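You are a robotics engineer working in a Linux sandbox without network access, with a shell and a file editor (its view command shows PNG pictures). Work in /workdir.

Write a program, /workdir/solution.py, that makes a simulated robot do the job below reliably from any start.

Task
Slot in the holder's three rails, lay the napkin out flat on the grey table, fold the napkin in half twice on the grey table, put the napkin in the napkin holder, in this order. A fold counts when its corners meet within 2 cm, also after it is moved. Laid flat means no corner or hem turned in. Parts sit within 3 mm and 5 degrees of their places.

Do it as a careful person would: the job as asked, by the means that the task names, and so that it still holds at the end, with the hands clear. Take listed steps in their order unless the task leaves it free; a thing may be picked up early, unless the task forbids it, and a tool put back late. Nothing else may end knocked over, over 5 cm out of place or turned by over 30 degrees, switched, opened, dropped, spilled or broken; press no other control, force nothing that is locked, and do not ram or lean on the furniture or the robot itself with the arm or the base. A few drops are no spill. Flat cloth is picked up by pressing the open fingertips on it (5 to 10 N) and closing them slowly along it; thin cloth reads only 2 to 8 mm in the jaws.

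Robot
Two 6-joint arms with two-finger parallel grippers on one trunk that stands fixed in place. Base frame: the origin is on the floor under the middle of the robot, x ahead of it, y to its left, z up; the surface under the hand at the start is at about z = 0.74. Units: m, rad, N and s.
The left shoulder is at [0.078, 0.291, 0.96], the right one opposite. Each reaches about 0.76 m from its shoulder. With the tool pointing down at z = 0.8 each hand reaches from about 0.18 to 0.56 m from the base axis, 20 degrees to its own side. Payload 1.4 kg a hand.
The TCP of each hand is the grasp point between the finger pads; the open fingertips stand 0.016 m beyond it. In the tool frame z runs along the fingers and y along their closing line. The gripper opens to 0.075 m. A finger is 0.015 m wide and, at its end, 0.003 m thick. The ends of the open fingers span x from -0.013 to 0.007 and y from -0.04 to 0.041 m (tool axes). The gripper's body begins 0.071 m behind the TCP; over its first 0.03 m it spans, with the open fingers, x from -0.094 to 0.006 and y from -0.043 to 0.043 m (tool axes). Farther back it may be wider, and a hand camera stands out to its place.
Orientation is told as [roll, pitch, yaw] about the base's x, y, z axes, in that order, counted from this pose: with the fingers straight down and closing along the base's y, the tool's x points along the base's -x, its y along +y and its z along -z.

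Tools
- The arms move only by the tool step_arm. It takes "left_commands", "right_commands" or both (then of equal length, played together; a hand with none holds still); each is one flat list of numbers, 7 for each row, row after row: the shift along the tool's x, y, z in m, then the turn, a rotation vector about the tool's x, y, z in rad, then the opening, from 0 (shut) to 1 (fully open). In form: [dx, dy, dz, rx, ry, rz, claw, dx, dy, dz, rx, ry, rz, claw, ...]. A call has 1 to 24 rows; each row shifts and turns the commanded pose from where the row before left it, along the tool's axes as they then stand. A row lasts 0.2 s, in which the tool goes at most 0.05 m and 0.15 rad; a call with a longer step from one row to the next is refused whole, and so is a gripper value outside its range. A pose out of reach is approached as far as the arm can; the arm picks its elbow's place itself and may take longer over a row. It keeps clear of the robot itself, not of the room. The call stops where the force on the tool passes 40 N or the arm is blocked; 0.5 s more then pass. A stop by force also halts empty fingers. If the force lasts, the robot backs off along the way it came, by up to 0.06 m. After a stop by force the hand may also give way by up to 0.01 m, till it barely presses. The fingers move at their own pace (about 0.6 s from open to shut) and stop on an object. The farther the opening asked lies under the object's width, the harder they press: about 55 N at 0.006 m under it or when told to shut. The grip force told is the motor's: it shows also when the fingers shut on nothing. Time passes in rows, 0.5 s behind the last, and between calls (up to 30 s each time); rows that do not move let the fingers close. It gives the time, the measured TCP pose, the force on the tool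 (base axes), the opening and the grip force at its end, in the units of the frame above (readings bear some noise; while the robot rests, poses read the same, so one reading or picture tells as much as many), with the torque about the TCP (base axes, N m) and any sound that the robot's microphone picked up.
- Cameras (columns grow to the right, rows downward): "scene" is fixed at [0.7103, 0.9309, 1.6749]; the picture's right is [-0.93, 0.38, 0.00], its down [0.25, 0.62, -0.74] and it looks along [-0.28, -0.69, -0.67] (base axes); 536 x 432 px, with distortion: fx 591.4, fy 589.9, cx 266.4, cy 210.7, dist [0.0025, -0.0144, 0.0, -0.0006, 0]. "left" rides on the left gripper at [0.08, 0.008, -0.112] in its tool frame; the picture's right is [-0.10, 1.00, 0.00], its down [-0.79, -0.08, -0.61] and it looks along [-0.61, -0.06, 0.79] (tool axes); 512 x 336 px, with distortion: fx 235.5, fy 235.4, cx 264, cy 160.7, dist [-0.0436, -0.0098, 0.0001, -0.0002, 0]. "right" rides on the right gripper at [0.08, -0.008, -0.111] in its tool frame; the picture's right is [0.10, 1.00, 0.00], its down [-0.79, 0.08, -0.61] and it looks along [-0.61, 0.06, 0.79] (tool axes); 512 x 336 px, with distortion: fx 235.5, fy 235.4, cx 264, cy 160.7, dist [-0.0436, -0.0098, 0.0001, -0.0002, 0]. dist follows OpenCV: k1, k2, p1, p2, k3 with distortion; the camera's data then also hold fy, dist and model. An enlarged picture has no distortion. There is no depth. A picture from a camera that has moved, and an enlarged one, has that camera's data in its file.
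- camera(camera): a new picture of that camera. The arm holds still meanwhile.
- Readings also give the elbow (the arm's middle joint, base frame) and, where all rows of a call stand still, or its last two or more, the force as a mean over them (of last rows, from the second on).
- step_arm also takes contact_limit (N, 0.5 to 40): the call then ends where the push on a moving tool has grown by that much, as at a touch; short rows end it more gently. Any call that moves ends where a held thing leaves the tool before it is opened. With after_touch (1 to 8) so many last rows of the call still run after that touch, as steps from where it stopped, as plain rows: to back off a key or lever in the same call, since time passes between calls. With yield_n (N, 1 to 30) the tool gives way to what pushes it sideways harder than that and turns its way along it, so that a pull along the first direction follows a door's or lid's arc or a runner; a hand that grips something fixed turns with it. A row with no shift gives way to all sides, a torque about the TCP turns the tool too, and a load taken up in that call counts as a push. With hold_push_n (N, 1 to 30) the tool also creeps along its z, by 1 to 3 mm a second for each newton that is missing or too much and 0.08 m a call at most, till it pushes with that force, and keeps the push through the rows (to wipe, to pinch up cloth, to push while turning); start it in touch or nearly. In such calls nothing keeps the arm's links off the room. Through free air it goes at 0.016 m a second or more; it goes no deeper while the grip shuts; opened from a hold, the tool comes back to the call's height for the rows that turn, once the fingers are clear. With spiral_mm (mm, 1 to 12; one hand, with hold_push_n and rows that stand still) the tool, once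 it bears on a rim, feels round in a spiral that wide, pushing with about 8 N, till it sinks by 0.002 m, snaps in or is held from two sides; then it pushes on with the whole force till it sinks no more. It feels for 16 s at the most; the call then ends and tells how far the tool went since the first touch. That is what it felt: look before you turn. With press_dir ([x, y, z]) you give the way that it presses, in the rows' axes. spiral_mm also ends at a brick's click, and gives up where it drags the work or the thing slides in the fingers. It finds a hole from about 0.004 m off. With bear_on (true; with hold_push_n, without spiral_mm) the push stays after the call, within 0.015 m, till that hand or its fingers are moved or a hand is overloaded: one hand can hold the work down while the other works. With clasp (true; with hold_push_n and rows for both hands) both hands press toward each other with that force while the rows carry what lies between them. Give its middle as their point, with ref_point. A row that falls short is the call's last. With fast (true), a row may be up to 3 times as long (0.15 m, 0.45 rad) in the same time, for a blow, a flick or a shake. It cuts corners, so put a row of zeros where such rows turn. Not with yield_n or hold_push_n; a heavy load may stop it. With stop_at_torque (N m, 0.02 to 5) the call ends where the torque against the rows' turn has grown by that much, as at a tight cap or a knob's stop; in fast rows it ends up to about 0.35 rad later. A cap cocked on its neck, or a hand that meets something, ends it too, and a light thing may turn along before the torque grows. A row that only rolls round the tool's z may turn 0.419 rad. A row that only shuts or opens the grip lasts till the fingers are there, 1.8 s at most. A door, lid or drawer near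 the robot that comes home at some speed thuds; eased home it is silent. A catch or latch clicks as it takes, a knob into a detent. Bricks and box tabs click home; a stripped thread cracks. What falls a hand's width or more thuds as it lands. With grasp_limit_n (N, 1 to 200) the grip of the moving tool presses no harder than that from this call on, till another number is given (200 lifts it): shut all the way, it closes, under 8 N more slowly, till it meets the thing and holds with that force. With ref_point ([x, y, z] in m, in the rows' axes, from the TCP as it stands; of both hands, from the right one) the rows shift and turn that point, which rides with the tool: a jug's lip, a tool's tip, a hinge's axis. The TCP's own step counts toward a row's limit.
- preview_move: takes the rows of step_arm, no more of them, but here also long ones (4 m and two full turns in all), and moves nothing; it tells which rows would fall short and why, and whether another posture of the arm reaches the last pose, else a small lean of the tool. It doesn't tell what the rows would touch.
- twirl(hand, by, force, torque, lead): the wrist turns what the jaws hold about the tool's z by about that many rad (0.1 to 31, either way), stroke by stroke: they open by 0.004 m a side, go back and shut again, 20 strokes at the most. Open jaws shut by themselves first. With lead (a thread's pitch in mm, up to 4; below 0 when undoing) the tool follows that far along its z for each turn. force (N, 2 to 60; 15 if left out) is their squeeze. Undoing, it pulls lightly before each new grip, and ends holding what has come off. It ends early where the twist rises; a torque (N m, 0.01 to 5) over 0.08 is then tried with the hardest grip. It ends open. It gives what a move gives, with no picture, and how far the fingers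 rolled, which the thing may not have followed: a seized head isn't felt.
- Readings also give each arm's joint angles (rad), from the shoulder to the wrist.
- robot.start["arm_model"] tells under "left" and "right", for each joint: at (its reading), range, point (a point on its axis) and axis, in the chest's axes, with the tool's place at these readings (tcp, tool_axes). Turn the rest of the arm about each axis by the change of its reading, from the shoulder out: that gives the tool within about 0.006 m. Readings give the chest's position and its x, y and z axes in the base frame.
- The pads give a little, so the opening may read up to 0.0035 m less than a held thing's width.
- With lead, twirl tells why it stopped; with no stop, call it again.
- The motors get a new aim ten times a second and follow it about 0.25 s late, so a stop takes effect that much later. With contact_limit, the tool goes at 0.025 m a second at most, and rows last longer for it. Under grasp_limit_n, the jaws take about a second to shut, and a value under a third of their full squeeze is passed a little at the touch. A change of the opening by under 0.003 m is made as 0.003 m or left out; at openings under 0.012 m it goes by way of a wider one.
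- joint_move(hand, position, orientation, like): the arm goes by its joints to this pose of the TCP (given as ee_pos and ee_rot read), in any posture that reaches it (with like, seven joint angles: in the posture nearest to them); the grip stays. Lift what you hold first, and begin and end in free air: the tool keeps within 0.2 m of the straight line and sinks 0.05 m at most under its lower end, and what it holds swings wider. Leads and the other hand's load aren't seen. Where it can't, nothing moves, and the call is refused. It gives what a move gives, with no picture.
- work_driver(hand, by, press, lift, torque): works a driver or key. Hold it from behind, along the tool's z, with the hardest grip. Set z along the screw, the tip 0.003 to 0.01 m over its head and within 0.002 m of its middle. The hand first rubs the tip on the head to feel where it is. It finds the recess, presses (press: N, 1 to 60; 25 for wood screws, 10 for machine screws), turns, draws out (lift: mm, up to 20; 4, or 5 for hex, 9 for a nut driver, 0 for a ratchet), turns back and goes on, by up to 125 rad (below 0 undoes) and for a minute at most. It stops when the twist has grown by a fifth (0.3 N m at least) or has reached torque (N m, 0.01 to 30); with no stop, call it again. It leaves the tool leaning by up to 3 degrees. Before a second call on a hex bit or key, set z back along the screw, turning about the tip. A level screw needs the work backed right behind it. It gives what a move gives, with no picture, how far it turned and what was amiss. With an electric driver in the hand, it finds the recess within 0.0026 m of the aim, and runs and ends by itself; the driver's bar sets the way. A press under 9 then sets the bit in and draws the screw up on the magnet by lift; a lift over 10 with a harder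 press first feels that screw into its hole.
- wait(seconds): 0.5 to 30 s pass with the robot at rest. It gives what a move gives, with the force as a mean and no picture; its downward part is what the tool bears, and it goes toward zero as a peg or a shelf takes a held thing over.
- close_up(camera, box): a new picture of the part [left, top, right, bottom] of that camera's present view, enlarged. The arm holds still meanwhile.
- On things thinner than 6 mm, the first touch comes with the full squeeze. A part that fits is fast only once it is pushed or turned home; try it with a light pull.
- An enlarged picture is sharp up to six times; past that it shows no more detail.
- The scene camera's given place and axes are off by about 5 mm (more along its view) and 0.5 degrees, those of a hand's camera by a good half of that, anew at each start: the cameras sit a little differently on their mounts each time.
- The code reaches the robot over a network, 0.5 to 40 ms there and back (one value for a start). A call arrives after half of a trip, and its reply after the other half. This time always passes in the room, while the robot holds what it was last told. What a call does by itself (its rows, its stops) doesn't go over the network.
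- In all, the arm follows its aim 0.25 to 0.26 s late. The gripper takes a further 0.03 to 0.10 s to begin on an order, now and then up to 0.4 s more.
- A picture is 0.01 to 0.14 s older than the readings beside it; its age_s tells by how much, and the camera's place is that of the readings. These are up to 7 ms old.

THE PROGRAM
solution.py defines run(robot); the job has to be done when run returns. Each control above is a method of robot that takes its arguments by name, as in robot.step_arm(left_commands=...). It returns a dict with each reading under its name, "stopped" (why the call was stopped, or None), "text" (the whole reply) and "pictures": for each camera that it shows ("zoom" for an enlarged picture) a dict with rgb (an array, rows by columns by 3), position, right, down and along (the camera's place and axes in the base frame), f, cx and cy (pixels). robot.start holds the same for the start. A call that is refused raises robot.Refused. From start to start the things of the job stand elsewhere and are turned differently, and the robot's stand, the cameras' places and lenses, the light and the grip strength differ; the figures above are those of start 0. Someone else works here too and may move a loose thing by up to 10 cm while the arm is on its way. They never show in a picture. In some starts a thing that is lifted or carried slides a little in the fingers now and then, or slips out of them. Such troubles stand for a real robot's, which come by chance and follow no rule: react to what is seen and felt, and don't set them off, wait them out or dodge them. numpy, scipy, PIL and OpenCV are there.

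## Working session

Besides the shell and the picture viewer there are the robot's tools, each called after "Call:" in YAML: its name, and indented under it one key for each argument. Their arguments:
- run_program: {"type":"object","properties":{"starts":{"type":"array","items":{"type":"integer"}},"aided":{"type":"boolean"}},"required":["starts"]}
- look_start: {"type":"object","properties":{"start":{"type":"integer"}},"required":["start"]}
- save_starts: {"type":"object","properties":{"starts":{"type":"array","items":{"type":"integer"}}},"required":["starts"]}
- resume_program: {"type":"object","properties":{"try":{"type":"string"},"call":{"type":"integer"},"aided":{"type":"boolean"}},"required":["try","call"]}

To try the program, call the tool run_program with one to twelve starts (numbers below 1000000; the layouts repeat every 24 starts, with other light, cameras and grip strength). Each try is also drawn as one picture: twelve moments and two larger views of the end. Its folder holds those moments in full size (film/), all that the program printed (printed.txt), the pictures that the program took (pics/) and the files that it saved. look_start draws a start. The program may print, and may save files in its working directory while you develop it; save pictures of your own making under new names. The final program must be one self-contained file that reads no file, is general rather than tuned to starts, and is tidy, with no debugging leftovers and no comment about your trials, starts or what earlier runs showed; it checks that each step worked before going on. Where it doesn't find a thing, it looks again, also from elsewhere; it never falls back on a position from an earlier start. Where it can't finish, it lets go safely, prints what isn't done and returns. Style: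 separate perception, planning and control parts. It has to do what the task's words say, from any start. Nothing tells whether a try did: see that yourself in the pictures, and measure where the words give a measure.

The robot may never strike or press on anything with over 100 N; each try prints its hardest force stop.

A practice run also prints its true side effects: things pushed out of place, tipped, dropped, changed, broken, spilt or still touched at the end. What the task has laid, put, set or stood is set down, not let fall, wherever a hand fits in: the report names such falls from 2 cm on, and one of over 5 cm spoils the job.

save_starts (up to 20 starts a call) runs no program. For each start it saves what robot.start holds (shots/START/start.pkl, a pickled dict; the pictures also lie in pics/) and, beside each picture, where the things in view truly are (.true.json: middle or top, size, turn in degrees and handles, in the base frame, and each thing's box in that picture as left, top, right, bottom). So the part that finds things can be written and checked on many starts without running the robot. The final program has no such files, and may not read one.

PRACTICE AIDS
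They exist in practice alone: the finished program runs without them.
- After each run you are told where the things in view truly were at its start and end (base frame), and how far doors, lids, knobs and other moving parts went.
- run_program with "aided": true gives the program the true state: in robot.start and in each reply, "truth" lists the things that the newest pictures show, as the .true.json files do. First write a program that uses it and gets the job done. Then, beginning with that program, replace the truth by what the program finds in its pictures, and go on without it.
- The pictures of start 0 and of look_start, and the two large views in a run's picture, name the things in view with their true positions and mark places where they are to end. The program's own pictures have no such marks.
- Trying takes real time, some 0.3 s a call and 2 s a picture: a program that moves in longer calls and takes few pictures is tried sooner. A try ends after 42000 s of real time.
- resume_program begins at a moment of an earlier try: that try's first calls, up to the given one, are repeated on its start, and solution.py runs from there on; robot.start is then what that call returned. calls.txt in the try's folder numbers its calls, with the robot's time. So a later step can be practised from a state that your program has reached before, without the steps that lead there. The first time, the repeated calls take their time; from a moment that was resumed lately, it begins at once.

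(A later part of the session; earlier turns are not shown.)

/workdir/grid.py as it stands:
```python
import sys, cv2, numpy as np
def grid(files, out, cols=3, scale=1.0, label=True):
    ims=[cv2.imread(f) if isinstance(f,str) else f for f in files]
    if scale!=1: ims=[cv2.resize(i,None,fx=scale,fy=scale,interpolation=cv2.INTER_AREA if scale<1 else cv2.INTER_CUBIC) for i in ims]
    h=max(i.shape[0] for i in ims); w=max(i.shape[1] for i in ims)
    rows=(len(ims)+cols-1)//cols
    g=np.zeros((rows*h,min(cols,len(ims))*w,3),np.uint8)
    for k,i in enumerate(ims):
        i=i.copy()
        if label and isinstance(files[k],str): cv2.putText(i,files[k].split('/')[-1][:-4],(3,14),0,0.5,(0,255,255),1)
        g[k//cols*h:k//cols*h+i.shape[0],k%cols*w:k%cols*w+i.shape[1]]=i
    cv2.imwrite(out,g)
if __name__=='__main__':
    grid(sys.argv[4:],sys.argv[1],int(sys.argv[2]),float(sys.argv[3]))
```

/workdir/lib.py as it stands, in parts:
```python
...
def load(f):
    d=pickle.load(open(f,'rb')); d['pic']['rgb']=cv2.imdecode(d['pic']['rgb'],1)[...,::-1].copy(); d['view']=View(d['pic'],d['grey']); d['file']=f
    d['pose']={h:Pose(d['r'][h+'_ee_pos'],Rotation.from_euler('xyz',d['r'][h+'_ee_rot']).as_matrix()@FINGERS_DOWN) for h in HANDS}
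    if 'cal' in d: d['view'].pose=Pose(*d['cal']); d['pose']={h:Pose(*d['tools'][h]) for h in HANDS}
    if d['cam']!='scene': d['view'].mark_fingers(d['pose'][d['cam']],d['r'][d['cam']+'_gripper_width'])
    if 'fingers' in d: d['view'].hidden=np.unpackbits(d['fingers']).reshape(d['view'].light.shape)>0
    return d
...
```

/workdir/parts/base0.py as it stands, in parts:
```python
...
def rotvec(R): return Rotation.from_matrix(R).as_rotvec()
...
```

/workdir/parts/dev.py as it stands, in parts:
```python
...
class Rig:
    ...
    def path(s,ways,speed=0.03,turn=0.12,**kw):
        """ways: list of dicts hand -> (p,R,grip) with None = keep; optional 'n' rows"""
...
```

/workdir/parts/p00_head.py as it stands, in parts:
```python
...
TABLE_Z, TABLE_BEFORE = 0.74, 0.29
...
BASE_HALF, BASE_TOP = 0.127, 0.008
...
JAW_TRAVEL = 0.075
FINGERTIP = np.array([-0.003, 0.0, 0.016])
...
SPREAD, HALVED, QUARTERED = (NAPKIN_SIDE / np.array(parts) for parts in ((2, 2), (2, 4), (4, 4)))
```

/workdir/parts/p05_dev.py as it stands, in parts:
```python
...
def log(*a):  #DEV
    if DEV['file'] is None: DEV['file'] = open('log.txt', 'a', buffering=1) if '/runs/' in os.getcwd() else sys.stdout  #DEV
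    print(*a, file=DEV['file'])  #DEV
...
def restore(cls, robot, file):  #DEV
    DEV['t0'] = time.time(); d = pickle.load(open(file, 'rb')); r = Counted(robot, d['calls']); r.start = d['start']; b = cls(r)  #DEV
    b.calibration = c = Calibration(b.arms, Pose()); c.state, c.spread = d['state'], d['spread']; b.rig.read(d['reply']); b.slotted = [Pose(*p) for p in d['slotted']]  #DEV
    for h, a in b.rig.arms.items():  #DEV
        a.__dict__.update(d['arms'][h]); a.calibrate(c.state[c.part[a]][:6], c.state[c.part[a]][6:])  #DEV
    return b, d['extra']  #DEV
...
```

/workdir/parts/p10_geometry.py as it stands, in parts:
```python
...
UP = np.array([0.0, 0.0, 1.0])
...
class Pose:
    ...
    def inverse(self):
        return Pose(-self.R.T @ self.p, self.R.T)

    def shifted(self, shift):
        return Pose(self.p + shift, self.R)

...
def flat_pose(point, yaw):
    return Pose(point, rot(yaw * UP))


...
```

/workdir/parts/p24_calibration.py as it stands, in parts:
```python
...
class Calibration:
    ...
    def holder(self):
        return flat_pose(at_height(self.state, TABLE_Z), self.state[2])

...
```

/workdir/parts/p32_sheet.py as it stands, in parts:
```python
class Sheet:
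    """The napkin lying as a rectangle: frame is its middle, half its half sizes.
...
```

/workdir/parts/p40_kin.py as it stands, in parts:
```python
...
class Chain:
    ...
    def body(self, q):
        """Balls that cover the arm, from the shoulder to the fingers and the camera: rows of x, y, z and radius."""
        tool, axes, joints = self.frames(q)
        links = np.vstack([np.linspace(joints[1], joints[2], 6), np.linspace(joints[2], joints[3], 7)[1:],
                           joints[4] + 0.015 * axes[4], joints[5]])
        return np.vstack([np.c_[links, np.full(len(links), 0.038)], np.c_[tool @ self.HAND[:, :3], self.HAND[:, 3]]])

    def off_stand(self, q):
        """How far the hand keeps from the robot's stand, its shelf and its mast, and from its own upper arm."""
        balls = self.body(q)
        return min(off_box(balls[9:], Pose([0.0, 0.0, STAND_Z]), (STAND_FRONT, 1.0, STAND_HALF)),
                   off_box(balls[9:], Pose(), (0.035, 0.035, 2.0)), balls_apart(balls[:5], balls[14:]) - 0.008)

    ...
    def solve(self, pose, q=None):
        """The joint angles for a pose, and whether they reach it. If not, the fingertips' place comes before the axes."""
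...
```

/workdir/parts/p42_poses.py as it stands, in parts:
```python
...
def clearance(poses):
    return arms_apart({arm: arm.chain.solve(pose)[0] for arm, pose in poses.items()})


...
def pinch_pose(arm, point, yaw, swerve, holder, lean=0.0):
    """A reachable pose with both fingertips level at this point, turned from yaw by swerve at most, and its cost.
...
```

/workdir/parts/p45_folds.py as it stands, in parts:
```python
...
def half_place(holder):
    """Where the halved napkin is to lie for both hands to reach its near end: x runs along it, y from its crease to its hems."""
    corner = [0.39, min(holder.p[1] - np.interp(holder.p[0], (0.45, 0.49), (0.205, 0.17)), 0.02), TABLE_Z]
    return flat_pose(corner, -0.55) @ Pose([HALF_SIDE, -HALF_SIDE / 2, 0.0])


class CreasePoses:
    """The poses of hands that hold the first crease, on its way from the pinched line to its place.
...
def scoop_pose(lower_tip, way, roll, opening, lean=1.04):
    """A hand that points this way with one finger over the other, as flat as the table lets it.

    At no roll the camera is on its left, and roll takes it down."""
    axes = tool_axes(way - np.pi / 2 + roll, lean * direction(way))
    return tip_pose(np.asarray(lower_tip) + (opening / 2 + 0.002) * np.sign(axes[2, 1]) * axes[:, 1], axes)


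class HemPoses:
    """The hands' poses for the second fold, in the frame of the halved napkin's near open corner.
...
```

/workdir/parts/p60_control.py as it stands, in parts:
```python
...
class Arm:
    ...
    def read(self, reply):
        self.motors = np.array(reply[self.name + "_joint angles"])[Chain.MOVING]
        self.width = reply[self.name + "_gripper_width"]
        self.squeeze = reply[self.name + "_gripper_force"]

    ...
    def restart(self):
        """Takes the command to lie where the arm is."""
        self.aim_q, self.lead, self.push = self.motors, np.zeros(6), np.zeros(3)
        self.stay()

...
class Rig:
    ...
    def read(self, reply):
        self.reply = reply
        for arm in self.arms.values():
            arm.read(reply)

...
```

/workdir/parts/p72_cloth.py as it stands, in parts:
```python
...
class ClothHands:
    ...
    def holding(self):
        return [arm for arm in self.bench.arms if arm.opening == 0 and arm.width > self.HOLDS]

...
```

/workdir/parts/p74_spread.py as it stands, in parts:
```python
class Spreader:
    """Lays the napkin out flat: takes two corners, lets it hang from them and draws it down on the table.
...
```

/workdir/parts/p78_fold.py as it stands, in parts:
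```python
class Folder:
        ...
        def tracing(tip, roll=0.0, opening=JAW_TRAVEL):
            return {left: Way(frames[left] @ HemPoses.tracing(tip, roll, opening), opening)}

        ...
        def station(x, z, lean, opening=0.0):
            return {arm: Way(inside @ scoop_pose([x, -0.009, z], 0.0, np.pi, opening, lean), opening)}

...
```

```bash
cd /workdir && cat parts/p40_kin.py | sed -n 1,108p; cat t90.py | head -30
```

```text
# =============================================================================
# Planning: what the arms can reach
# =============================================================================

def balls_apart(one, two):
    """The gap between two sets of balls, each with rows of x, y, z and radius."""
    return float((np.linalg.norm(one[:, None, :3] - two[None, :, :3], axis=-1) - one[:, None, 3] - two[None, :, 3]).min())


def off_box(balls, frame, half):
    """How far balls keep from a box, given by the pose of its middle and its half sizes."""
    return float((np.linalg.norm(np.maximum(np.abs(frame.inverse() @ balls[:, :3]) - half, 0), axis=1) - balls[:, 3]).min())


class Chain:
    """One arm's kinematics, from the robot's arm model. Works on the six joints that move."""

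    MOVING = [0, 1, 3, 4, 5, 6]
    MARGIN = np.array([0.05, 0.06, 0.05, 0.05, 0.05, 0.08])
    LEAST_BEND = 0.25
    HAND = np.array([[-0.044, 0, -0.125, 0.036], [0.085, 0, -0.122, 0.018], [0.03, 0, -0.122, 0.018],
                     [-0.003, 0, -0.005, 0.022], [-0.012, 0, -0.045, 0.032]]
                    + [[x, y, -0.085, 0.024] for x in (-0.074, -0.016) for y in (-0.026, 0.026)])

    def __init__(self, model, chest):
        self.zero = np.array(model["at"])[self.MOVING]
        self.points = chest @ np.array(model["point"])[self.MOVING]
        self.axes = np.array([unit(a) for a in np.array(model["axis"])[self.MOVING]]) @ chest.R.T
        self.tool = chest @ Pose(model["tcp"], Rotation.from_matrix(np.array(model["tool_axes"]).T).as_matrix())
        self.low, self.high = (np.array(model["range"])[self.MOVING].T + [self.MARGIN, -self.MARGIN])
        upper, fore = unit(self.points[2] - self.points[1]), unit(self.points[3] - self.points[2])
        self.low[2] = self.zero[2] - np.arccos(upper @ fore) + self.LEAST_BEND
        self.base = self.points[0]

    def frames(self, q):
        """The tool's pose, and each joint's axis and a point on it."""
        R, p, axes, points = np.eye(3), np.zeros(3), [], []
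        for axis, point, angle in zip(self.axes, self.points, q - self.zero):
            axes.append(R @ axis)
            points.append(R @ point + p)
            R = R @ rot(axis * angle)
            p = points[-1] - R @ point
        return Pose(p, R) @ self.tool, np.array(axes), np.array(points)

    def forward(self, q):
        return self.frames(q)[0]

    def jacobian(self, q, point=(0.0, 0.0, 0.0)):
        """The tool's pose, and how the joints shift this point of it and turn it."""
        tool, axes, points = self.frames(q)
        return tool, np.vstack([np.cross(axes, tool @ point - points).T, axes.T])

    def body(self, q):
        """Balls that cover the arm, from the shoulder to the fingers and the camera: rows of x, y, z and radius."""
        tool, axes, joints = self.frames(q)
        links = np.vstack([np.linspace(joints[1], joints[2], 6), np.linspace(joints[2], joints[3], 7)[1:],
                           joints[4] + 0.015 * axes[4], joints[5]])
        return np.vstack([np.c_[links, np.full(len(links), 0.038)], np.c_[tool @ self.HAND[:, :3], self.HAND[:, 3]]])

    def off_stand(self, q):
        """How far the hand keeps from the robot's stand, its shelf and its mast, and from its own upper arm."""
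        balls = self.body(q)
        return min(off_box(balls[9:], Pose([0.0, 0.0, STAND_Z]), (STAND_FRONT, 1.0, STAND_HALF)),
                   off_box(balls[9:], Pose(), (0.035, 0.035, 2.0)), balls_apart(balls[:5], balls[14:]) - 0.008)

    def offset_by(self, offsets):
        """This chain for joints that truly stand so much beyond their readings."""
        other = copy.copy(self)
        other.zero = self.zero - offsets
        return other

    def solve(self, pose, q=None):
        """The joint angles for a pose, and whether they reach it. If not, the fingertips' place comes before the axes."""
        watch()  #DEV
        tip = pose @ FINGERTIP
        if q is None:
            side, out = self.axes[0, 2], heading(pose @ [-0.044, 0, -0.166] - self.base)
            roll = wrap(heading(pose.R[:, 1]) - np.pi / 2 - out)
            q = np.array([side * out, 0.5, 1.6, 0.8, np.pi / 2, -side * roll])
        q = np.clip(q, self.low, self.high)
        aim = pose.R
        for count in range(34):
            tool, slopes = self.jacobian(q, FINGERTIP)
            aim = tool.R if count == 28 else aim
            error = np.r_[tip - tool @ FINGERTIP, rotvec(aim @ tool.R.T)]
            if norm(error) < 1e-4:
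                break
            weights = np.r_[[1.0] * 3, [0.1 if count < 4 else 0.03] * 3]
            slopes, pull, free = slopes * weights[:, None], error * weights, np.ones(6, bool)
            for _ in range(3):
                step = np.linalg.solve((slopes * free).T @ (slopes * free) + 5e-5 * np.eye(6), (slopes * free).T @ pull)
                stuck = (q <= self.low) & (step < 0) | (q >= self.high) & (step > 0)
                if not stuck.any():
                    break
                free &= ~stuck
            room = np.where(step > 0, self.high - q, q - self.low) + 1e-4
            step *= min(1.0, (np.minimum(room + (room < 2e-4), 0.4) / np.maximum(np.abs(step), 1e-9)).min())
            q = np.clip(q + step * (0.5 if 10 < count < 28 else 1.0), self.low, self.high)
        return q, norm(error[:3]) < 1e-3 and norm(rotvec(pose.R @ tool.R.T)) < 4e-3

    def nearest(self, pose):
        """The reachable pose that is nearest to this one."""
        return self.forward(self.solve(pose)[0])

    def reaches(self, pose):
        return self.solve(pose)[1]
from lib import *
import re, solution
solution.log=lambda *a:None
class R: start=None; Refused=Exception
out=[]
for run in sorted(glob.glob('runs/'+sys.argv[1])):
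    T=open(run+'/log.txt').read()
    if not glob.glob(run+'/ck_round*'): continue
    b,_=restore(Bench,R,glob.glob(run+'/ck_round*')[0])
    for m in re.finditer(r'\n(TURN|SLIDE-SQUARE|FLIP)',T):
        i=re.findall(r'pic (\d+) scene z-check',T[:m.start()])[-1]; d=load(f'{run}/rec/{int(i):03d}.pkl')
        s=b.sheet_in(d['view'],Pose(Spreader(b).middle),SPREAD); o=re.findall(r'check1 open (\S+)',T[:m.start()])[-1]
        out.append(f"{m[1][:2]} {o} {(s.faults<.012).mean():.2f} {s.half.min():.3f}")
print(' | '.join(sorted(out)))
```

```bash
cd /workdir && cat parts/p60_control.py; grep -h "TEXT" runs/12[0-3]_*/log.txt | grep body | cut -c1-260 | sort | uniq -c | sort -rn | head -8
```

```text
# =============================================================================
# Control: the arms
# =============================================================================

class Halt(Exception):
    """A step that cannot be finished."""


class Arm:
    """One arm's readings and commands.

    goal is where the tool is meant to be. The pose that the robot is told, aim, leads it by
    what the joints' friction takes, and by what a wanted push on the work takes."""

    BEHIND = np.array([-10, -27, -13, -16, -15, -18]) * 1e-3
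    AHEAD = np.array([10, 20, 15, 13, 15, 18]) * 1e-3
    PLAY = np.array([3.2, 1.1, 0.0, 1.6, 2.5, 3.7]) * 1e-3
    STIFFNESS = np.array([80.0, 80.0, 80.0, 10.0, 10.0, 10.0])

    def __init__(self, name, start):
        self.name, self.side = name, 1 if name == "left" else -1
        chest = Pose(start["chest position"], np.array(start["chest axes"]).T)
        self.told = self.chain = Chain(start["arm_model"][name], chest)
        tool = Pose(start[name + "_ee_pos"], Rotation.from_euler("xyz", start[name + "_ee_rot"]).as_matrix() @ FINGERS_DOWN)
        self.told_mount = self.mount = tool.inverse() @ View(start["pictures"][name]).pose
        self.opening, self.lead = JAW_TRAVEL, np.zeros(6)
        self.read(start)
        self.restart()

    def read(self, reply):
        self.motors = np.array(reply[self.name + "_joint angles"])[Chain.MOVING]
        self.width = reply[self.name + "_gripper_width"]
        self.squeeze = reply[self.name + "_gripper_force"]

    def read_camera(self, camera):
        """Takes the joint angles from the pose that is told with a picture."""
        tool, slopes = self.told.jacobian(self.motors)
        error = tool.error_to(camera @ self.told_mount.inverse())
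        self.motors = self.motors + np.linalg.lstsq(slopes, error, rcond=1e-3)[0]

    def calibrate(self, offsets, mount):
        self.chain = self.told.offset_by(offsets)
        self.mount = self.told_mount.turned(mount[3:]).shifted(mount[:3])
        self.goal = self.chain.forward(self.goal_q)

    @property
    def q(self):
        return self.motors - self.PLAY * np.clip(self.lead / self.AHEAD, -1, 1)

    @property
    def pose(self):
        return self.chain.forward(self.q)

    def restart(self):
        """Takes the command to lie where the arm is."""
        self.aim_q, self.lead, self.push = self.motors, np.zeros(6), np.zeros(3)
        self.stay()

    def stay(self):
        """Makes the place that the arm has got to its goal."""
        self.goal_q, self.goal = self.q, self.pose

    def advance(self, q, push):
        """Moves the goal on to these joint angles, and gives the aim that brings the arm there."""
        self.lead = np.clip(self.lead + 5 * (q - self.goal_q), self.BEHIND, self.AHEAD)
        (self.goal, slopes), self.goal_q, self.push = self.chain.jacobian(q), q, push
        return q + self.lead + slopes[:3].T @ push / self.STIFFNESS

    def trim(self):
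        """The aim that takes out what is left of the error in free air."""
        error = self.goal_q - self.q
        lag = np.clip(self.aim_q - self.q, 1.6 * self.BEHIND, 1.6 * self.AHEAD)
        lead = np.where(error > 0, np.maximum(lag, 0.8 * self.AHEAD), np.minimum(lag, 0.8 * self.BEHIND))
        self.lead = np.where(np.abs(error) > 0.0015, lead, lag - error)
        return self.goal_q + self.lead

    @property
    def tip(self):
        return self.pose @ FINGERTIP

    @property
    def miss(self):
        return self.goal @ FINGERTIP - self.tip


class Way:
    """A waypoint: the tool's pose, the jaws' opening and the force to push with. None keeps the pose or opening."""

    def __init__(self, pose=None, opening=None, push=(0.0, 0.0, 0.0), swing=False):
        self.pose, self.opening, self.push, self.swing = pose, opening, np.array(push, float), swing


class Rig:
    """The robot's arms and cameras."""

    def __init__(self, robot):
        self.robot = robot
        self.arms = {name: Arm(name, robot.start) for name in HANDS}
        self.left, self.right = self.arms["left"], self.arms["right"]
        self.grey = {name: View(picture).grey for name, picture in robot.start["pictures"].items()}
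        self.scene, self.scene_error = View(robot.start["pictures"]["scene"]), Pose()
        self.reply = robot.start

    def other(self, arm):
        return self.left if arm is self.right else self.right

    def read(self, reply):
        self.reply = reply
        for arm in self.arms.values():
            arm.read(reply)

    def look(self, camera, box=None):
        if box is None:
            reply = self.robot.camera(camera=camera)
        else:
            reply = self.robot.close_up(camera=camera, box=[int(v) for v in box])
        picture = reply["pictures"][camera if box is None else "zoom"]
        view = View(picture, self.grey[camera])
        if camera in self.arms:
            arm = self.arms[camera]
            arm.read_camera(view.pose)
            view.pose = arm.pose @ arm.mount
            view.mark_fingers(arm.pose, arm.width)
        else:
            view.pose = self.scene_error @ view.pose
        for arm in self.arms.values():
            if arm.name != camera:
                view.mark_balls(arm.chain.body(arm.q))
        record(self, camera, picture, reply, view)  #DEV
        return view

    def zoom(self, point, reach, camera="scene", view=None):
        """An enlarged picture of the level square that reaches so far round the point. A hand's camera needs its present view."""
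        view = view or self.scene
        pixels = view.project(box_corners(point, (reach, reach, 0.0)))
        low = np.clip(pixels.min(axis=0), 0, view.size - 41)
        return self.look(camera, np.r_[low, np.clip(pixels.max(axis=0), low + 40, view.size - 1)])

    def move(self, *legs, speed=0.035, settle=0.0, free=True, **options):
        """Runs legs, each a dict from arm to Way, the arms in step. speed is in metres a row.

        With settle, it corrects the end till it is that near. A move in free air that falls short
        is tried once more. Tells whether it ran to its end."""
        tracks = {arm: [] for arm in self.arms.values() if any(arm in leg for leg in legs)}
        for number, leg in enumerate(legs):
            count = max(self.rows_for(arm, way, speed) for arm, way in leg.items())
            parts = np.arange(1, count + 1) / count
            if number == len(legs) - 1 and count > 1:
                parts = np.r_[parts[:-1], 1 - 0.3 / count, 1.0]
            for arm, track in tracks.items():
                track += self.track(arm, leg.get(arm, Way(push=arm.push)), parts)
        ends = {arm: Way(arm.goal, arm.opening) for arm in tracks}
        done = self.play(tracks, **options)
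        if free and not done and not self.reply["stopped"]:
            done = self.move(ends, speed=speed, free=False)
        if done and settle:
            self.settle(list(tracks), settle)
        return done

    def go(self, arm, pose=None, opening=None, push=(0.0, 0.0, 0.0), swing=False, **options):
        return self.move({arm: Way(pose, opening, push, swing)}, **options)

    def settle(self, arms, within, tries=3):
        for _ in range(tries):
            off = [arm for arm in arms if norm(arm.miss) > within or arm.goal.gap(arm.pose)[1] > 8 * within]
            if not off:
                return
            self.play({arm: [(arm.trim(), arm.opening)] for arm in off})

    @staticmethod
    def rows_for(arm, way, speed):
        q = arm.goal_q if way.pose is None else arm.chain.solve(way.pose, None if way.swing else arm.goal_q)[0]
        shift, turn = arm.goal.gap(arm.chain.forward(q))
        turn = max(turn, np.abs(q - arm.goal_q).max() * (1.0 if way.swing else 0.5))
        jaws = 0.0 if way.opening is None else abs(way.opening - arm.opening)
        return int(np.ceil(max(shift / speed, turn / min(0.13, 6 * speed), norm(way.push - arm.push) / 4,
                               jaws / speed if speed < 0.01 else 0.0, 0.5)))

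    @staticmethod
    def track(arm, way, parts):
        """The aims and openings of one leg: straight, or by the joints if it is a swing."""
        begin, begin_q, push, opening = arm.goal, arm.goal_q, arm.push, arm.opening
        end = begin if way.pose is None else way.pose
        end_q = arm.chain.solve(end)[0] if way.swing else None
        arm.opening = opening if way.opening is None else float(np.clip(way.opening, 0, JAW_TRAVEL))
        rows = []
        for part in parts:
            if way.swing:
                q = begin_q + part * (end_q - begin_q)
            else:
                q = arm.chain.solve(begin.toward(end, part), arm.goal_q)[0]
                if part == 1 and norm(arm.chain.forward(q) @ FINGERTIP - end @ FINGERTIP) > .004: log('UNREACHED', arm.name, end.p, arm.chain.forward(q).gap(end))  #DEV
            rows.append((arm.advance(q, push + part * (way.push - push)), opening + part * (arm.opening - opening)))
        return rows

    def play(self, tracks, **options):
        """Sends tracks of (aim, opening) as rows that keep to the robot's limits."""
        rows = {arm: [] for arm in tracks}
        last = {arm: arm.aim_q for arm in tracks}
        for aims in zip(*tracks.values()):
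            gaps = [arm.told.forward(last[arm]).gap(arm.told.forward(q)) for arm, (q, _) in zip(tracks, aims)]
            count = int(np.ceil(max(max(shift / 0.047, turn / 0.143, 0.5) for shift, turn in gaps)))
            for arm, (q, opening) in zip(tracks, aims):
                for before, after in zip(np.linspace(last[arm], q, count + 1), np.linspace(last[arm], q, count + 1)[1:]):
                    step = arm.told.forward(before).inverse() @ arm.told.forward(after)
                    rows[arm].append((after, [*step.p, *rotvec(step.R), opening / JAW_TRAVEL]))
                last[arm] = q
        for first in range(0, len(next(iter(rows.values()))), 24):
            chunks = {arm: rows[arm][first:first + 24] for arm in rows}
            self.read(self.robot.step_arm(**{arm.name + "_commands": [float(v) for _, row in chunk for v in row]
                                             for arm, chunk in chunks.items()}, **options))
            for arm, chunk in chunks.items():
                arm.aim_q = chunk[-1][0]
            trace(self, chunks)  #DEV
            if self.reply["stopped"]:
                for arm in chunks:
                    arm.restart()
                return False
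            short = [arm for arm in chunks if arm.name + " hand out of reach" in self.reply["text"]]
            if short:
                for arm in chunks:
                    arm.restart()
                    self.resync(arm)
                return False
        return True

    def resync(self, arm):
        """Sets the robot's command to where the arm is. Tells whether the robot took that."""
        try:
            reply = self.robot.joint_move(hand=arm.name, position=self.reply[arm.name + "_ee_pos"],
                                          orientation=self.reply[arm.name + "_ee_rot"], like=self.reply[arm.name + "_joint angles"])
        except self.robot.Refused:
            log('  RESYNC refused')  #DEV
            return False
        arm.restart()
        self.read(reply)
        log('  RESYNC', arm.name, ((arm.aim_q - arm.motors) * 1000).round(), self.reply['time_s'], self.reply['text'][:200] if self.reply['stopped'] else '')  #DEV
        return True

    def renew(self, arm):
        """Commands an arm in free air anew, if it rests farther from its goal than friction accounts for."""
        goal = arm.goal
        if (np.abs(arm.goal_q - arm.q) > 1.2 * arm.AHEAD).any() and self.resync(arm):
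            self.go(arm, goal, free=False)
      1     TEXT left hand out of reach, approached as far as the arm can: row 8 (row 8: the arm would meet the robot's body; short by 0.018 m and 0.07 rad)
      1     TEXT left hand out of reach, approached as far as the arm can: row 14 (row 14: the arm would meet the robot's body; short by 0.009 m and 0.035 rad)
      1     TEXT left hand out of reach, approached as far as the arm can: row 12 (row 12: the arm would meet the robot's body; short by 0.008 m and 0.035 rad)
      1     TEXT left hand out of reach, approached as far as the arm can: row 11 (row 11: the arm would meet the robot's body; short by 0.007 m and 0.017 rad)
```

```bash
cd /workdir && cat > t93.py <<'E'
from lib import *
class R: start=None; Refused=Exception
b,_=restore(Bench,R,glob.glob('runs/123_start241/ck_round*')[0])
L,Rr=b.arms
for y in (0.02,0.0,-0.05,-0.065):
  for x in (0.35,0.37,0.39,0.41):
    f=flat_pose([x,y,TABLE_Z],-0.55); out=[]
    for tip,roll in (([-0.03,-0.05,0.0],.25),([-0.025,-0.05,0.06],.3),([-0.022,-0.126,0.03],.4),([-0.02,-0.13,0.014],.4),([-0.02,-0.145,0.014],.4),([0.03,-0.13,0.012],.35),([0.032,-0.085,0.013],.2),(HemPoses.GRIP,0)):
        q,ok=L.chain.solve(f@HemPoses.tracing(tip,roll)); out.append(f"{L.chain.off_stand(q)*1000:.0f}{'' if ok else '!'}")
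    for tip,r in (([.085,-.2,.05],0),([.044,-.139,.008],0),([.044,-.135,.05],1)):
        q,ok=Rr.chain.solve(f@HemPoses.holding(tip,r)); out.append(f"R{Rr.chain.off_stand(q)*1000:.0f}{'' if ok else '!'}")
    print(y,x,*out)
import re
for d in sorted(glob.glob('runs/12[1-3]_*')):
    T=open(d+'/log.txt').read()
    for m in re.finditer(r'NAPKIN z-before open \S+ top \S+ (\[\[.*?\]\])',T):
        c=np.array(eval(m[1])); c=c[np.argsort(c[:,0])[:2]]; print(d[5:],int(d.split('start')[1])%24,c[:,:2].tolist(),end='; ')
E
timeout 200 python t93.py; grep -B3 "robot's body" runs/12[0-3]_*/log.txt | cut -c1-200 | head -20
```

```text
  cal chi 0.0 err [0. 0. 0.]
  cal chi 0.0 err [0. 0. 0.]
0.02 0.35 23 38 -1 -3 -10 37 48 45 R15 R10 R20
0.02 0.37 31 56 18 17 10 54 59 57 R34 R30 R38
0.02 0.39 40 75 38 37 30 65 71 70 R54 R50 R58
0.02 0.41 52 94 58 56 50 78 86 85 R74 R70 R77
0.0 0.35 23 38 -1 -3 -10 37 49 46 R15 R10 R20
0.0 0.37 32 56 18 17 10 55 60 58 R34 R30 R38
0.0 0.39 41 75 38 37 30 66 73 72 R54 R50 R58
0.0 0.41 54 94 58 57 50 79 87 87 R74 R70 R77
-0.05 0.35 23 38 -1 -3 -10 37 51 48 R15 R10 R20
-0.05 0.37 34 56 18 17 10 57 62 61 R34 R30 R38
-0.05 0.39 44 75 38 37 30 69 75 75 R54 R50 R58
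-0.05 0.41 56 94 58 57 50 82 90 90 R74 R70 R77
-0.065 0.35 23 38 -1 -3 -10 37 52 49 R15 R10 R19
-0.065 0.37 34 56 18 17 10 57 63 62 R34 R30 R38
-0.065 0.39 45 75 38 37 30 69 76 76 R54 R50 R58
-0.065 0.41 57 94 58 57 50 83 90 91 R74 R70 R77
121_start199 7 [[377, -4], [377, -6]]; 121_start201 9 [[373, 27], [375, 22]]; 121_start201 9 [[364, 25], [377, 23]]; 121_start203 11 [[367, 29], [379, 9]]; 121_start203 11 [[379, 22], [380, 19]]; 121_start205 13 [[360, -20], [367, -19]]; 121_start207 15 [[392, -13], [392, -28]]; 121_start209 17 [[366, 21], [374, 18]]; 121_start209 17 [[353, 14], [378, 5]]; 121_start211 19 [[389, 22], [391, 21]]; 121_start221 5 [[359, 9], [366, 12]]; 122_start216 0 [[377, 21], [384, 13]]; 122_start217 1 [[378, 15], [388, -9]]; 122_start220 4 [[386, 24], [386, 23]]; 122_start220 4 [[390, 19], [390, 19]]; 122_start222 6 [[371, -76], [377, -62]]; 122_start222 6 [[372, -75], [373, -66]]; 122_start224 8 [[373, -16], [377, -15]]; 122_start228 12 [[358, 25], [366, -4]]; 122_start228 12 [[354, 40], [362, 27]]; 122_start230 14 [[374, 5], [382, 7]]; 122_start232 16 [[383, 26], [383, 25]]; 122_start232 16 [[381, 21], [400, 10]]; 122_start234 18 [[380, 18], [381, 17]]; 122_start236 20 [[379, 26], [383, 26]]; 122_start236 20 [[370, 20], [381, 20]]; 122_start238 22 [[337, 2], [359, 31]]; 122_start238 22 [[340, 3], [363, 25]]; 123_start241 1 [[370, 12], [370, 6]]; 123_start241 1 [[387, 16], [387, 17]]; 123_start243 3 [[378, 23], [384, 16]]; 123_start245 5 [[360, 12], [368, 15]]; 123_start247 7 [[362, -13], [374, -5]]; 123_start247 7 [[381, 5], [391, -5]]; 123_start249 9 [[356, 17], [364, 15]]; 123_start250 10 [[369, -45], [388, -43]]; 123_start251 11 [[381, 27], [382, 29]]; 123_start251 11 [[379, 32], [383, 27]]; 123_start253 13 [[369, -9], [375, -15]]; 123_start255 15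 [[388, -8], [391, -11]]; 123_start255 15 [[364, -18], [393, -8]]; 123_start257 17 [[368, 24], [380, 14]]; 123_start257 17 [[367, 24], [368, 18]]; 123_start259 19 [[367, 13], [370, 7]]; 123_start263 23 [[377, -22], [383, -20]]; 123_start263 23 [[377, -25], [377, -21]]; runs/122_start222/log.txt-    t=264.7 real=342 r n=7 tip=[ 327.1 -335.4  739.8] miss=[-1.6 -0.   0.3] rot=[-0.3  0.7  0.1] lag=[ -7.  29.  10. -68. -15. -16.] F=[2.0, -0.3, 7.3] w=0.0589 gf=0.0 
runs/122_start222/log.txt-  pressed left [-0.8 -1.8 -0.7] tilt -0.4
runs/122_start222/log.txt-  pressed right [ 1.6  0.  -0.3] tilt 0.3
runs/122_start222/log.txt:    TEXT left hand out of reach, approached as far as the arm can: row 8 (row 8: the arm would meet the robot's body; short by 0.018 m and 0.07 rad)
--
runs/122_start222/log.txt-    t=828.9 real=1649 r n=7 tip=[ 396.6 -326.1  738.6] miss=[ 0.3 -0.1  0.5] rot=[-0.  -0.   0.2] lag=[-10.  20.  23. -43. -17. -13.] F=[3.9, 0.4, 7.6] w=0.0605 gf=0.1 
runs/122_start222/log.txt-  pressed left [-1.3 -0.5 -1.1] tilt -0.2
runs/122_start222/log.txt-  pressed right [-0.3  0.1 -0.5] tilt 0.1
runs/122_start222/log.txt:    TEXT left hand out of reach, approached as far as the arm can: row 11 (row 11: the arm would meet the robot's body; short by 0.007 m and 0.017 rad)
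--
runs/122_start222/log.txt-    t=1406.3 real=3115 r n=7 tip=[ 368.7 -332.   739.5] miss=[-0.7  0.5  0.4] rot=[-0.   0.   0.3] lag=[ -8.  34.  24. -63. -18. -19.] F=[1.6, -0.5, 10.6] w=0.0606 gf=0.0 
runs/122_start222/log.txt-  pressed left [-0.3 -0.2  0.1] tilt 0.2
runs/122_start222/log.txt-  pressed right [ 0.7 -0.5 -0.4] tilt 0.1
runs/122_start222/log.txt:    TEXT left hand out of reach, approached as far as the arm can: row 14 (row 14: the arm would meet the robot's body; short by 0.009 m and 0.035 rad)
--
runs/122_start222/log.txt-    t=1507.3 real=3271 r n=7 tip=[ 371.4 -323.2  739.5] miss=[-0.7  0.6  0.4] rot=[-0.   0.2  0.2] lag=[ -7.  19.  22. -61. -17. -17.] F=[4.6, 0.8, 7.9] w=0.0603 gf=0.1 
runs/122_start222/log.txt-  pressed left [-1.2 -1.8 -0.9] tilt -0.2
runs/122_start222/log.txt-  pressed right [ 0.7 -0.6 -0.4] tilt 0.1
runs/122_start222/log.txt:    TEXT left hand out of reach, approached as far as the arm can: row 12 (row 12: the arm would meet the robot's body; short by 0.008 m and 0.035 rad)
```

```bash
cd /workdir && cat > t94.py <<'E'
from lib import *
class R: start=None; Refused=Exception
import re
for run in ('123_start241','123_start250','122_start222','123_start247'):
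  b,_=restore(Bench,R,glob.glob(f'runs/{run}/ck_round*')[0])
  L,Rr=b.arms; mid=Spreader(b).middle
  for a in b.arms:
    p=pinch_pose(a,mid+[0,a.side*.147,0],-np.pi/2,0,b.holder,0.25-0.05*a.side)[0].shifted(.012*UP); a.motors=a.chain.solve(p)[0]; a.restart()
  for dx in (0,.015,.025):
    place=half_place(b.holder).shifted([dx,0,0]); c=CreasePoses(L,Rr,place); out=[]
    for a in b.arms:
        out.append(a.name[0])
        ps=sum(c.path(a),[])[2:]+[c.station(a,*w) for w in (((-0.007, 0.012), (-0.025, 0.02, 0.2), (-0.02, 0.08, 0.1)) if a is Rr else ((.002,.035,-.4),(-.018,.034,-.4)))]
        for p in ps:
            q,ok=a.chain.solve(p); t=(c.end.inverse()@p@c.holds[a].inverse()); out.append(f"{-rotvec(t.R)[1]:.1f}/{a.chain.off_stand(q)*1000:.0f}{'' if ok else '!'}")
    print(run[4:],dx,*out)
    s=Sheet(place,HALVED); print('   to holder', round(1000*(np.abs(b.holder.inverse()@s.rim)[:,:2].max(axis=1).min()-BASE_HALF)))
E
timeout 200 python t94.py | grep -v "cal chi"
```

```text
start241 0 l 0.2/166 0.4/150 0.5/142 0.5/134 0.4/42 0.3/37 -0.4/85 -0.4/75 r 0.4/253 0.7/288 1.0/296 0.5/250 0.5/265 0.5/267 0.5/266 0.2/251 0.1/223
   to holder 163
start241 0.015 l 0.2/166 0.4/151 0.5/142 0.5/141 0.3/63 0.3/51 -0.4/100 -0.4/89 r 0.5/257 0.8/292 1.1/301 0.5/247 0.5/265 0.5/266 0.5/266 0.2/249 0.1/220
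   to holder 163
start241 0.025 l 0.2/167 0.4/151 0.5/141 0.5/139 0.3/72 0.2/68 -0.4/109 -0.4/99 r 0.2/237 0.4/267! 0.5/317! 0.5/244 0.5/264 0.5/266 0.5/266 0.2/248 0.1/218
   to holder 164
start250 0 l 0.2/154 0.4/138 0.5/126 0.1/151 -0.1/73 -0.1/62 -0.4/85 -0.4/75 r 0.4/248 0.6/279 0.9/274 0.5/238 0.5/255 0.5/257 0.5/256 0.2/243 0.1/215
   to holder 77
start250 0.015 l 0.2/154 0.4/137 0.5/120 0.0/153 -0.1/87 -0.2/82 -0.4/100 -0.4/89 r 0.4/251 0.7/283 1.0/280 0.5/235 0.5/254 0.5/256 0.5/256 0.2/241 0.1/212
   to holder 77
start250 0.025 l 0.2/154 0.4/137 0.5/124! -0.1/155 -0.2/102 -0.2/92 -0.4/109 -0.4/99 r 0.5/254 0.8/287 1.1/287 0.5/232 0.5/253 0.5/255 0.5/255 0.2/239 0.1/209
   to holder 78
start222 0 l 0.1/136 0.1/126 0.2/120 -0.1/157 -0.2/78 -0.3/72 -0.4/85 -0.4/75 r 0.4/248 0.6/269 0.9/268 0.5/232 0.5/250 0.5/252 0.5/252 0.2/239 0.1/211
   to holder 43
start222 0.015 l 0.2/136 0.4/124! 0.5/127! -0.2/157 -0.3/97 -0.4/93 -0.4/100 -0.4/89 r 0.4/251 0.7/273 1.0/275 0.5/229 0.5/249 0.5/251 0.5/251 0.2/237 0.1/208
   to holder 43
start222 0.025 l 0.2/136! 0.4/128! 0.5/132! -0.3/159 -0.4/112 -0.4/102 -0.4/109 -0.4/97! r 0.5/254 0.8/277 1.1/281 0.5/226 0.5/248 0.5/251 0.5/250 0.2/235 0.1/205
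   to holder 43
start247 0 l 0.2/164 0.4/148 0.5/139 0.5/134 0.3/49 0.2/43 -0.4/85 -0.4/75 r 0.4/252 0.7/287 1.0/292 0.5/247 0.5/262 0.5/264 0.5/264 0.2/249 0.1/221
   to holder 76
start247 0.015 l 0.2/164 0.4/148 0.5/138 0.5/131 0.2/69 0.2/58 -0.4/100 -0.4/89 r 0.5/256 0.8/291 1.1/297 0.5/244 0.5/262 0.5/264 0.5/263 0.2/247 0.1/218
   to holder 77
start247 0.025 l 0.2/165 0.4/148 0.5/137 0.4/137 0.2/79 0.1/74 -0.4/109 -0.4/99 r 0.5/256 0.8/292 1.1/296 0.5/241 0.5/261 0.5/263 0.5/263 0.2/245 0.1/215
   to holder 77
```

```bash
cd /workdir && cat > t93.py <<'E'
from lib import *
class R: start=None; Refused=Exception
b,_=restore(Bench,R,glob.glob('runs/123_start241/ck_round*')[0])
L,Rr=b.arms
for y in (0.02,-0.05):
  for x in (0.34,0.355,0.37):
   for ex,er in ((0,0),(.1,0),(.2,0),(0,.2),(.1,.1)):
    f=flat_pose([x,y,TABLE_Z],-0.55); out=[]; hold=f@HemPoses.holding([.044,-.135,.05],1)
    for tip,roll in (([-0.022,-0.126,0.03],.4),([-0.02,-0.13,0.014],.4),([-0.02,-0.139,0.014],.4),([0.03,-0.13,0.012],.35)):
        p=f@scoop_pose(tip,-.5-.15*roll-ex,roll+er,JAW_TRAVEL)
        q,ok=L.chain.solve(p); out.append(f"{L.chain.off_stand(q)*1000:.0f}{'' if ok else '!'}/{clearance({L:p,Rr:hold})*1000:.0f}")
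    print(y,x,ex,er,*out, 'camz',round((L.chain.body(q)[15,2]-TABLE_Z)*1000))
import re
for d in sorted(glob.glob('runs/12[2-3]_*')):
    T=open(d+'/log.txt').read().split('\n')
    for i,l in enumerate(T):
        if 'z-ready' in l and l.startswith('  pic'):
            t=[k for k in T[:i] if k.startswith('    t=') and ' l n=' in k][-1]; print(re.search(r'tip=\[\s*(\S+)',t)[1],end=' ')
f=flat_pose([.37,0,TABLE_Z],-0.55); print('| .37 ->',f@HemPoses.tracing([-.02,-.122,.014],.4)@FINGERTIP)
E
timeout 200 python t93.py | grep -v "cal chi"
```

```text
0.02 0.34 0 0 -11/30 -13/25 -17/21 27/-8 camz 88
0.02 0.34 0.1 0 -7/29 -9/24 -14/20 31/-9 camz 88
0.02 0.34 0.2 0 -3/27 -4/22 -9/18 36/-10 camz 88
0.02 0.34 0 0.2 3/32 -2/28 -7/23 38/-1 camz 71
0.02 0.34 0.1 0.1 -1/29 -4/25 -8/20 36/-6 camz 80
0.02 0.355 0 0 3/30 2/25 -2/21 42/-8 camz 88
0.02 0.355 0.1 0 7/29 6/24 1/20 46/-9 camz 88
0.02 0.355 0.2 0 12/27 11/22 6/18 51/-10 camz 88
0.02 0.355 0 0.2 17/32 13/28 8/23 53/-1 camz 71
0.02 0.355 0.1 0.1 13/29 11/25 7/20 51/-6 camz 80
0.02 0.37 0 0 18/30 17/25 13/21 54/-8 camz 88
0.02 0.37 0.1 0 22/29 21/24 16/20 60/-9 camz 88
0.02 0.37 0.2 0 26/27 26/22 21/18 66/-10 camz 88
0.02 0.37 0 0.2 31/32 28/28 23/23 62/-1 camz 71
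0.02 0.37 0.1 0.1 28/29 26/25 22/20 65/-6 camz 80
-0.05 0.34 0 0 -11/30 -13/25 -17/21 27/-8 camz 88
-0.05 0.34 0.1 0 -7/29 -9/24 -14/20 31/-9 camz 88
-0.05 0.34 0.2 0 -3/27 -4/22 -9/18 36/-10 camz 88
-0.05 0.34 0 0.2 3/32 -2/28 -7/23 38/-1 camz 71
-0.05 0.34 0.1 0.1 -1/29 -4/25 -8/20 36/-6 camz 80
-0.05 0.355 0 0 3/30 2/25 -2/21 42/-8 camz 88
-0.05 0.355 0.1 0 7/29 6/24 1/20 46/-9 camz 88
-0.05 0.355 0.2 0 12/27 11/22 6/18 51/-10 camz 88
-0.05 0.355 0 0.2 17/32 13/28 8/23 53/-1 camz 71
-0.05 0.355 0.1 0.1 13/29 11/25 7/20 51/-6 camz 80
-0.05 0.37 0 0 18/30 17/25 13/21 57/-8 camz 88
-0.05 0.37 0.1 0 22/29 21/24 16/20 61/-9 camz 88
-0.05 0.37 0.2 0 26/27 26/22 21/18 66/-10 camz 88
-0.05 0.37 0 0.2 31/32 28/28 23/23 65/-1 camz 71
-0.05 0.37 0.1 0.1 28/29 26/25 22/20 66/-6 camz 80
318.5 318.1 378.8 320.4 316.3 314.2 403.1 432.7 322.5 320.3 311. 327.2 325.3 398.6 320.1 324.2 314.7 326. 320.2 309.4 383.2 327.3 315.5 309.8 312.8 330.5 366.7 391. 306.7 323.6 331.6 328. 316.2 325.6 317.4 372.1 319.2 313.6 317.5 315.7 | .37 -> [ 0.3111 -0.1032  0.7854]
```

```bash
cd /workdir && cat > t95.py <<'E'
from lib import *
import re
class R: start=None; Refused=Exception
out=[]
for d in sorted(glob.glob('runs/12[1-3]_*')):
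    ck=glob.glob(d+'/ck_half*')
    if not ck: continue
    b,_=restore(Bench,R,ck[0]); L=b.rig.left
    T=open(d+'/log.txt').read()
    for m in list(re.finditer(r'pic (\d+) scene z-ready',T))[:1]:
        r=pickle.load(open(f'{d}/rec/{int(m[1]):03d}.pkl','rb')); q=r['qs']['left']
        out.append(f"{d[-3:]}:{L.chain.off_stand(q)*1000:.0f}/{L.told.off_stand(q)*1000:.0f}/{L.told.off_stand(q+r['lag']['left'])*1000:.0f}")
print(*out)
E
timeout 200 python t95.py | grep -v "cal chi"; grep -A2 "robot's body" runs/122_start222/log.txt | cut -c1-200 | grep " l n="
```

```text
199:33/30/26 201:29/29/39 203:31/31/35 205:21/21/21 207:38/33/41 209:25/27/25 211:40/37/35 221:22/19/20 216:29/30/35 217:28/23/26 220:31/32/36 222:27/25/23 224:33/32/31 228:30/27/29 230:22/16/21 232:37/37/45 234:31/30/38 236:34/37/39 238:37/31/31 241:20/19/21 243:26/26/33 245:20/17/24 247:22/19/25 249:17/18/17 250:34/34/30 251:41/40/38 253:27/25/30 255:36/30/29 257:27/27/32 259:24/20/18 263:26/26/24
    t=267.5 real=351 l n=17 tip=[ 255.4 -154.9  742.8] miss=[19.8  4.4 -0. ] rot=[ 0.4 -3.9  0. ] lag=[-25.  -3.  43. -54. 102.  -1.] F=[1.0, 0.8, 4.3] w=0.0579 gf=0.5 
    t=831.6 real=1661 l n=20 tip=[ 270.3 -151.5  742.9] miss=[-11.1   2.3   1.4] rot=[ 0.1  5.4 -0.2] lag=[-22.  51. -41.  41. -35. -32.] F=[-0.3, 2.8, 4.2] w=0.0606 gf=0.1 
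    t=1409.7 real=3123 l n=16 tip=[ 249.8 -148.   743.5] miss=[-30.9   0.1   0.7] rot=[ 0.   6.5 -0.4] lag=[ 31.  55.  64.   1. -67.  19.] F=[1.0, 1.1, 7.9] w=0.0606 gf=0.0 
    t=1510.3 real=3279 l n=16 tip=[ 261.3 -141.4  742.5] miss=[-38.1   2.    0.5] rot=[-0.1 10.7 -0.7] lag=[  -0.   96.  -25.   59. -118.  -38.] F=[0.3, 2.9, 7.4] w=0.06 gf=0.0 
```

```bash
cd /workdir && cat > t96.py <<'E'
import glob,re,numpy as np,sys
for d in sorted(glob.glob('runs/'+sys.argv[1])):
    T=open(d+'/log.txt').read()
    for seg in T.split('FOLD1 True')[1:]:
        seg=seg.split('\nAREA')[0]
        m=re.search(r'HEM before \S+ \S+ (\[\[.*\]\])',seg)
        if not m: continue
        c=np.array(eval(m[1]))[:4]; o=np.argsort(c[:,0]); n=c[o[:2]]; f=c[o[2:]]; n=n[np.argsort(-n[:,2])]; f=f[np.argsort(-f[:,2])]
        sz=[tuple(int(float(v)) for v in s.split()) for s in re.findall(r'SHEET \[[^\]]*\] \S+ \[([^\]]*)\]',seg)]
        g=re.findall(r'\nGAP (\w)\S+-top (\d+) true (\d+)',seg)
        print(d[5:].replace('_start','_'),'near',(n[0]-n[1])[:2],'far',(f[0]-f[1])[:2],'m',*re.findall(r'MEND (\d+)',seg)[:1],' '.join(f'{a}x{b}' for a,b in sz[:6]),' '.join(f'{a}{b}/{c}' for a,b,c in g))
E
python t96.py '12[1-3]_*'
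```

```text
121_199 near [-1  1] far [-6 -8] m 30 319x233 
121_201 near [-4  3] far [-5  3] m 24 170x175 168x172 165x166 167x165 163x164 314x303 t19/19
121_201 near [12  5] far [ 7 -3] m 11 163x175 166x171 161x163 163x163 162x162 327x316 t8/12
121_203 near [ 20 -11] far [ 13 -17] m 64 320x308 
121_203 near [-2  2] far [-7  1] m 24 171x166 171x167 169x169 162x167 307x290 t19/18
121_205 near [-6 -5] far [2 4] m 12 165x168 161x167 129x168 289x253 
121_207 near [-8 13] far [-10  15] m 38 284x286 
121_209 near [8 2] far [-7  0] m 11 163x169 173x166 176x165 166x165 314x269 t13/17
121_209 near [26  5] far [-25  31] m 42 241x319 
121_211 near [-2  0] far [ 3 -3] m 5 169x170 171x166 171x166 163x161 309x287 t12/16
121_221 near [5 7] far [-6 -2] m 12 167x164 167x165 166x164 161x167 313x309 t13/13
122_216 near [-11   3] far [0 2] m  
122_217 near [-21  15] far [-14   2] m 24  
122_220 near [-1  1] far [-9 -2] m 331x188 
122_220 near [0 0] far [-1 -5] m 5 164x165 155x165 132x167 131x165 131x164 131x165 
122_222 near [-2 15] far [-3  5] m 14 159x172 163x167 91x166 163x165 163x165 155x162 t19/19
122_222 near [-3  8] far [-11  -8] m 45 157x172 158x163 93x162 156x163 151x164 218x330 t22/41
122_224 near [3 3] far [-1  4] m 6 165x166 162x165 160x166 160x167 166x160 170x160 t7/12 h6/10
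122_228 near [-22  21] far [-8  9] m 11 155x193 153x165 152x163 161x168 313x323 
122_228 near [-13   7] far [-21  10] m  
122_230 near [6 6] far [ 2 -3] m 5 167x180 171x171 172x165 172x165 164x166 168x161 t5/11 h5/6
122_232 near [0 0] far [-2  3] m 9 164x166 166x165 165x169 166x166 160x170 164x153 t7/17
122_232 near [22  1] far [-1  3] m 26 329x227 
122_234 near [-1  0] far [-5  3] m 5 159x171 156x166 157x164 161x162 169x159 330x329 t5/11 h6/11
122_236 near [4 2] far [-1 -5] m 10 164x175 159x171 156x170 163x165 312x320 t15/22
122_236 near [9 5] far [ 5 -5] m 17 168x172 168x171 167x165 163x162 169x163 t10/14 h6/9
122_238 near [ -4 -36] far [-8 -8] m 9 169x189 175x190 174x191 174x190 170x186 172x167 t13/117
122_238 near [ 8 31] far [2 9] m 11 155x177 153x179 
123_241 near [-3  5] far [-8 -5] m 28 315x231 
123_241 near [-1  1] far [-2  1] m 11 162x184 160x167 159x168 161x166 156x168 160x168 t12/20 t12/21 h5/6
123_243 near [-9  3] far [-6 -1] m 5 166x166 168x167 171x165 166x159 169x161 167x163 t5/22 h18/18 h17/18
123_245 near [-5 -7] far [4 2] m 16 171x179 175x169 175x165 174x165 166x166 173x163 t8/30 h21/25 h16/25
123_247 near [ 6 13] far [ 10 -34] m 5 170x181 157x171 152x171 166x170 321x330 
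123_247 near [14 -3] far [-12   9] m 35 308x228 
123_249 near [7 2] far [ 2 -2] m 13 164x179 162x173 160x171 160x167 165x169 t13/13 h12/14
123_250 near [-15 -12] far [14 -3] m  
123_251 near [-1  2] far [-3  4] m 5 165x166 160x165 160x166 169x160 307x319 
123_251 near [-6  2] far [-18  -4] m 5 160x173 159x168 158x167 164x164 169x161 t5/31 h5/12
123_253 near [ 8 -2] far [3 4] m 15 178x192 186x191 193x189 185x181 245x228 
123_255 near [ 4 -1] far [2 1] m 5 166x170 162x168 163x167 162x162 306x316 
123_255 near [-19 -24] far [-18   6] m 337x188 
123_257 near [16 -2] far [ 15 -28] m 45 305x227 
123_257 near [-4  4] far [-7  0] m 9 163x173 164x168 168x165 158x163 165x163 158x161 t9/24 t8/24 h6/14 h6/14
123_259 near [-6  4] far [-5  2] m 5 164x174 160x168 149x171 164x161 268x330 
123_263 near [4 5] far [0 3] m 5 160x174 158x170 158x168 161x165 165x163 164x165 t7/13 h26/32 h26/32
123_263 near [-2  4] far [-5  5] m 5 166x169 168x166 169x166 164x164 170x162 t5/21 h5/34
```

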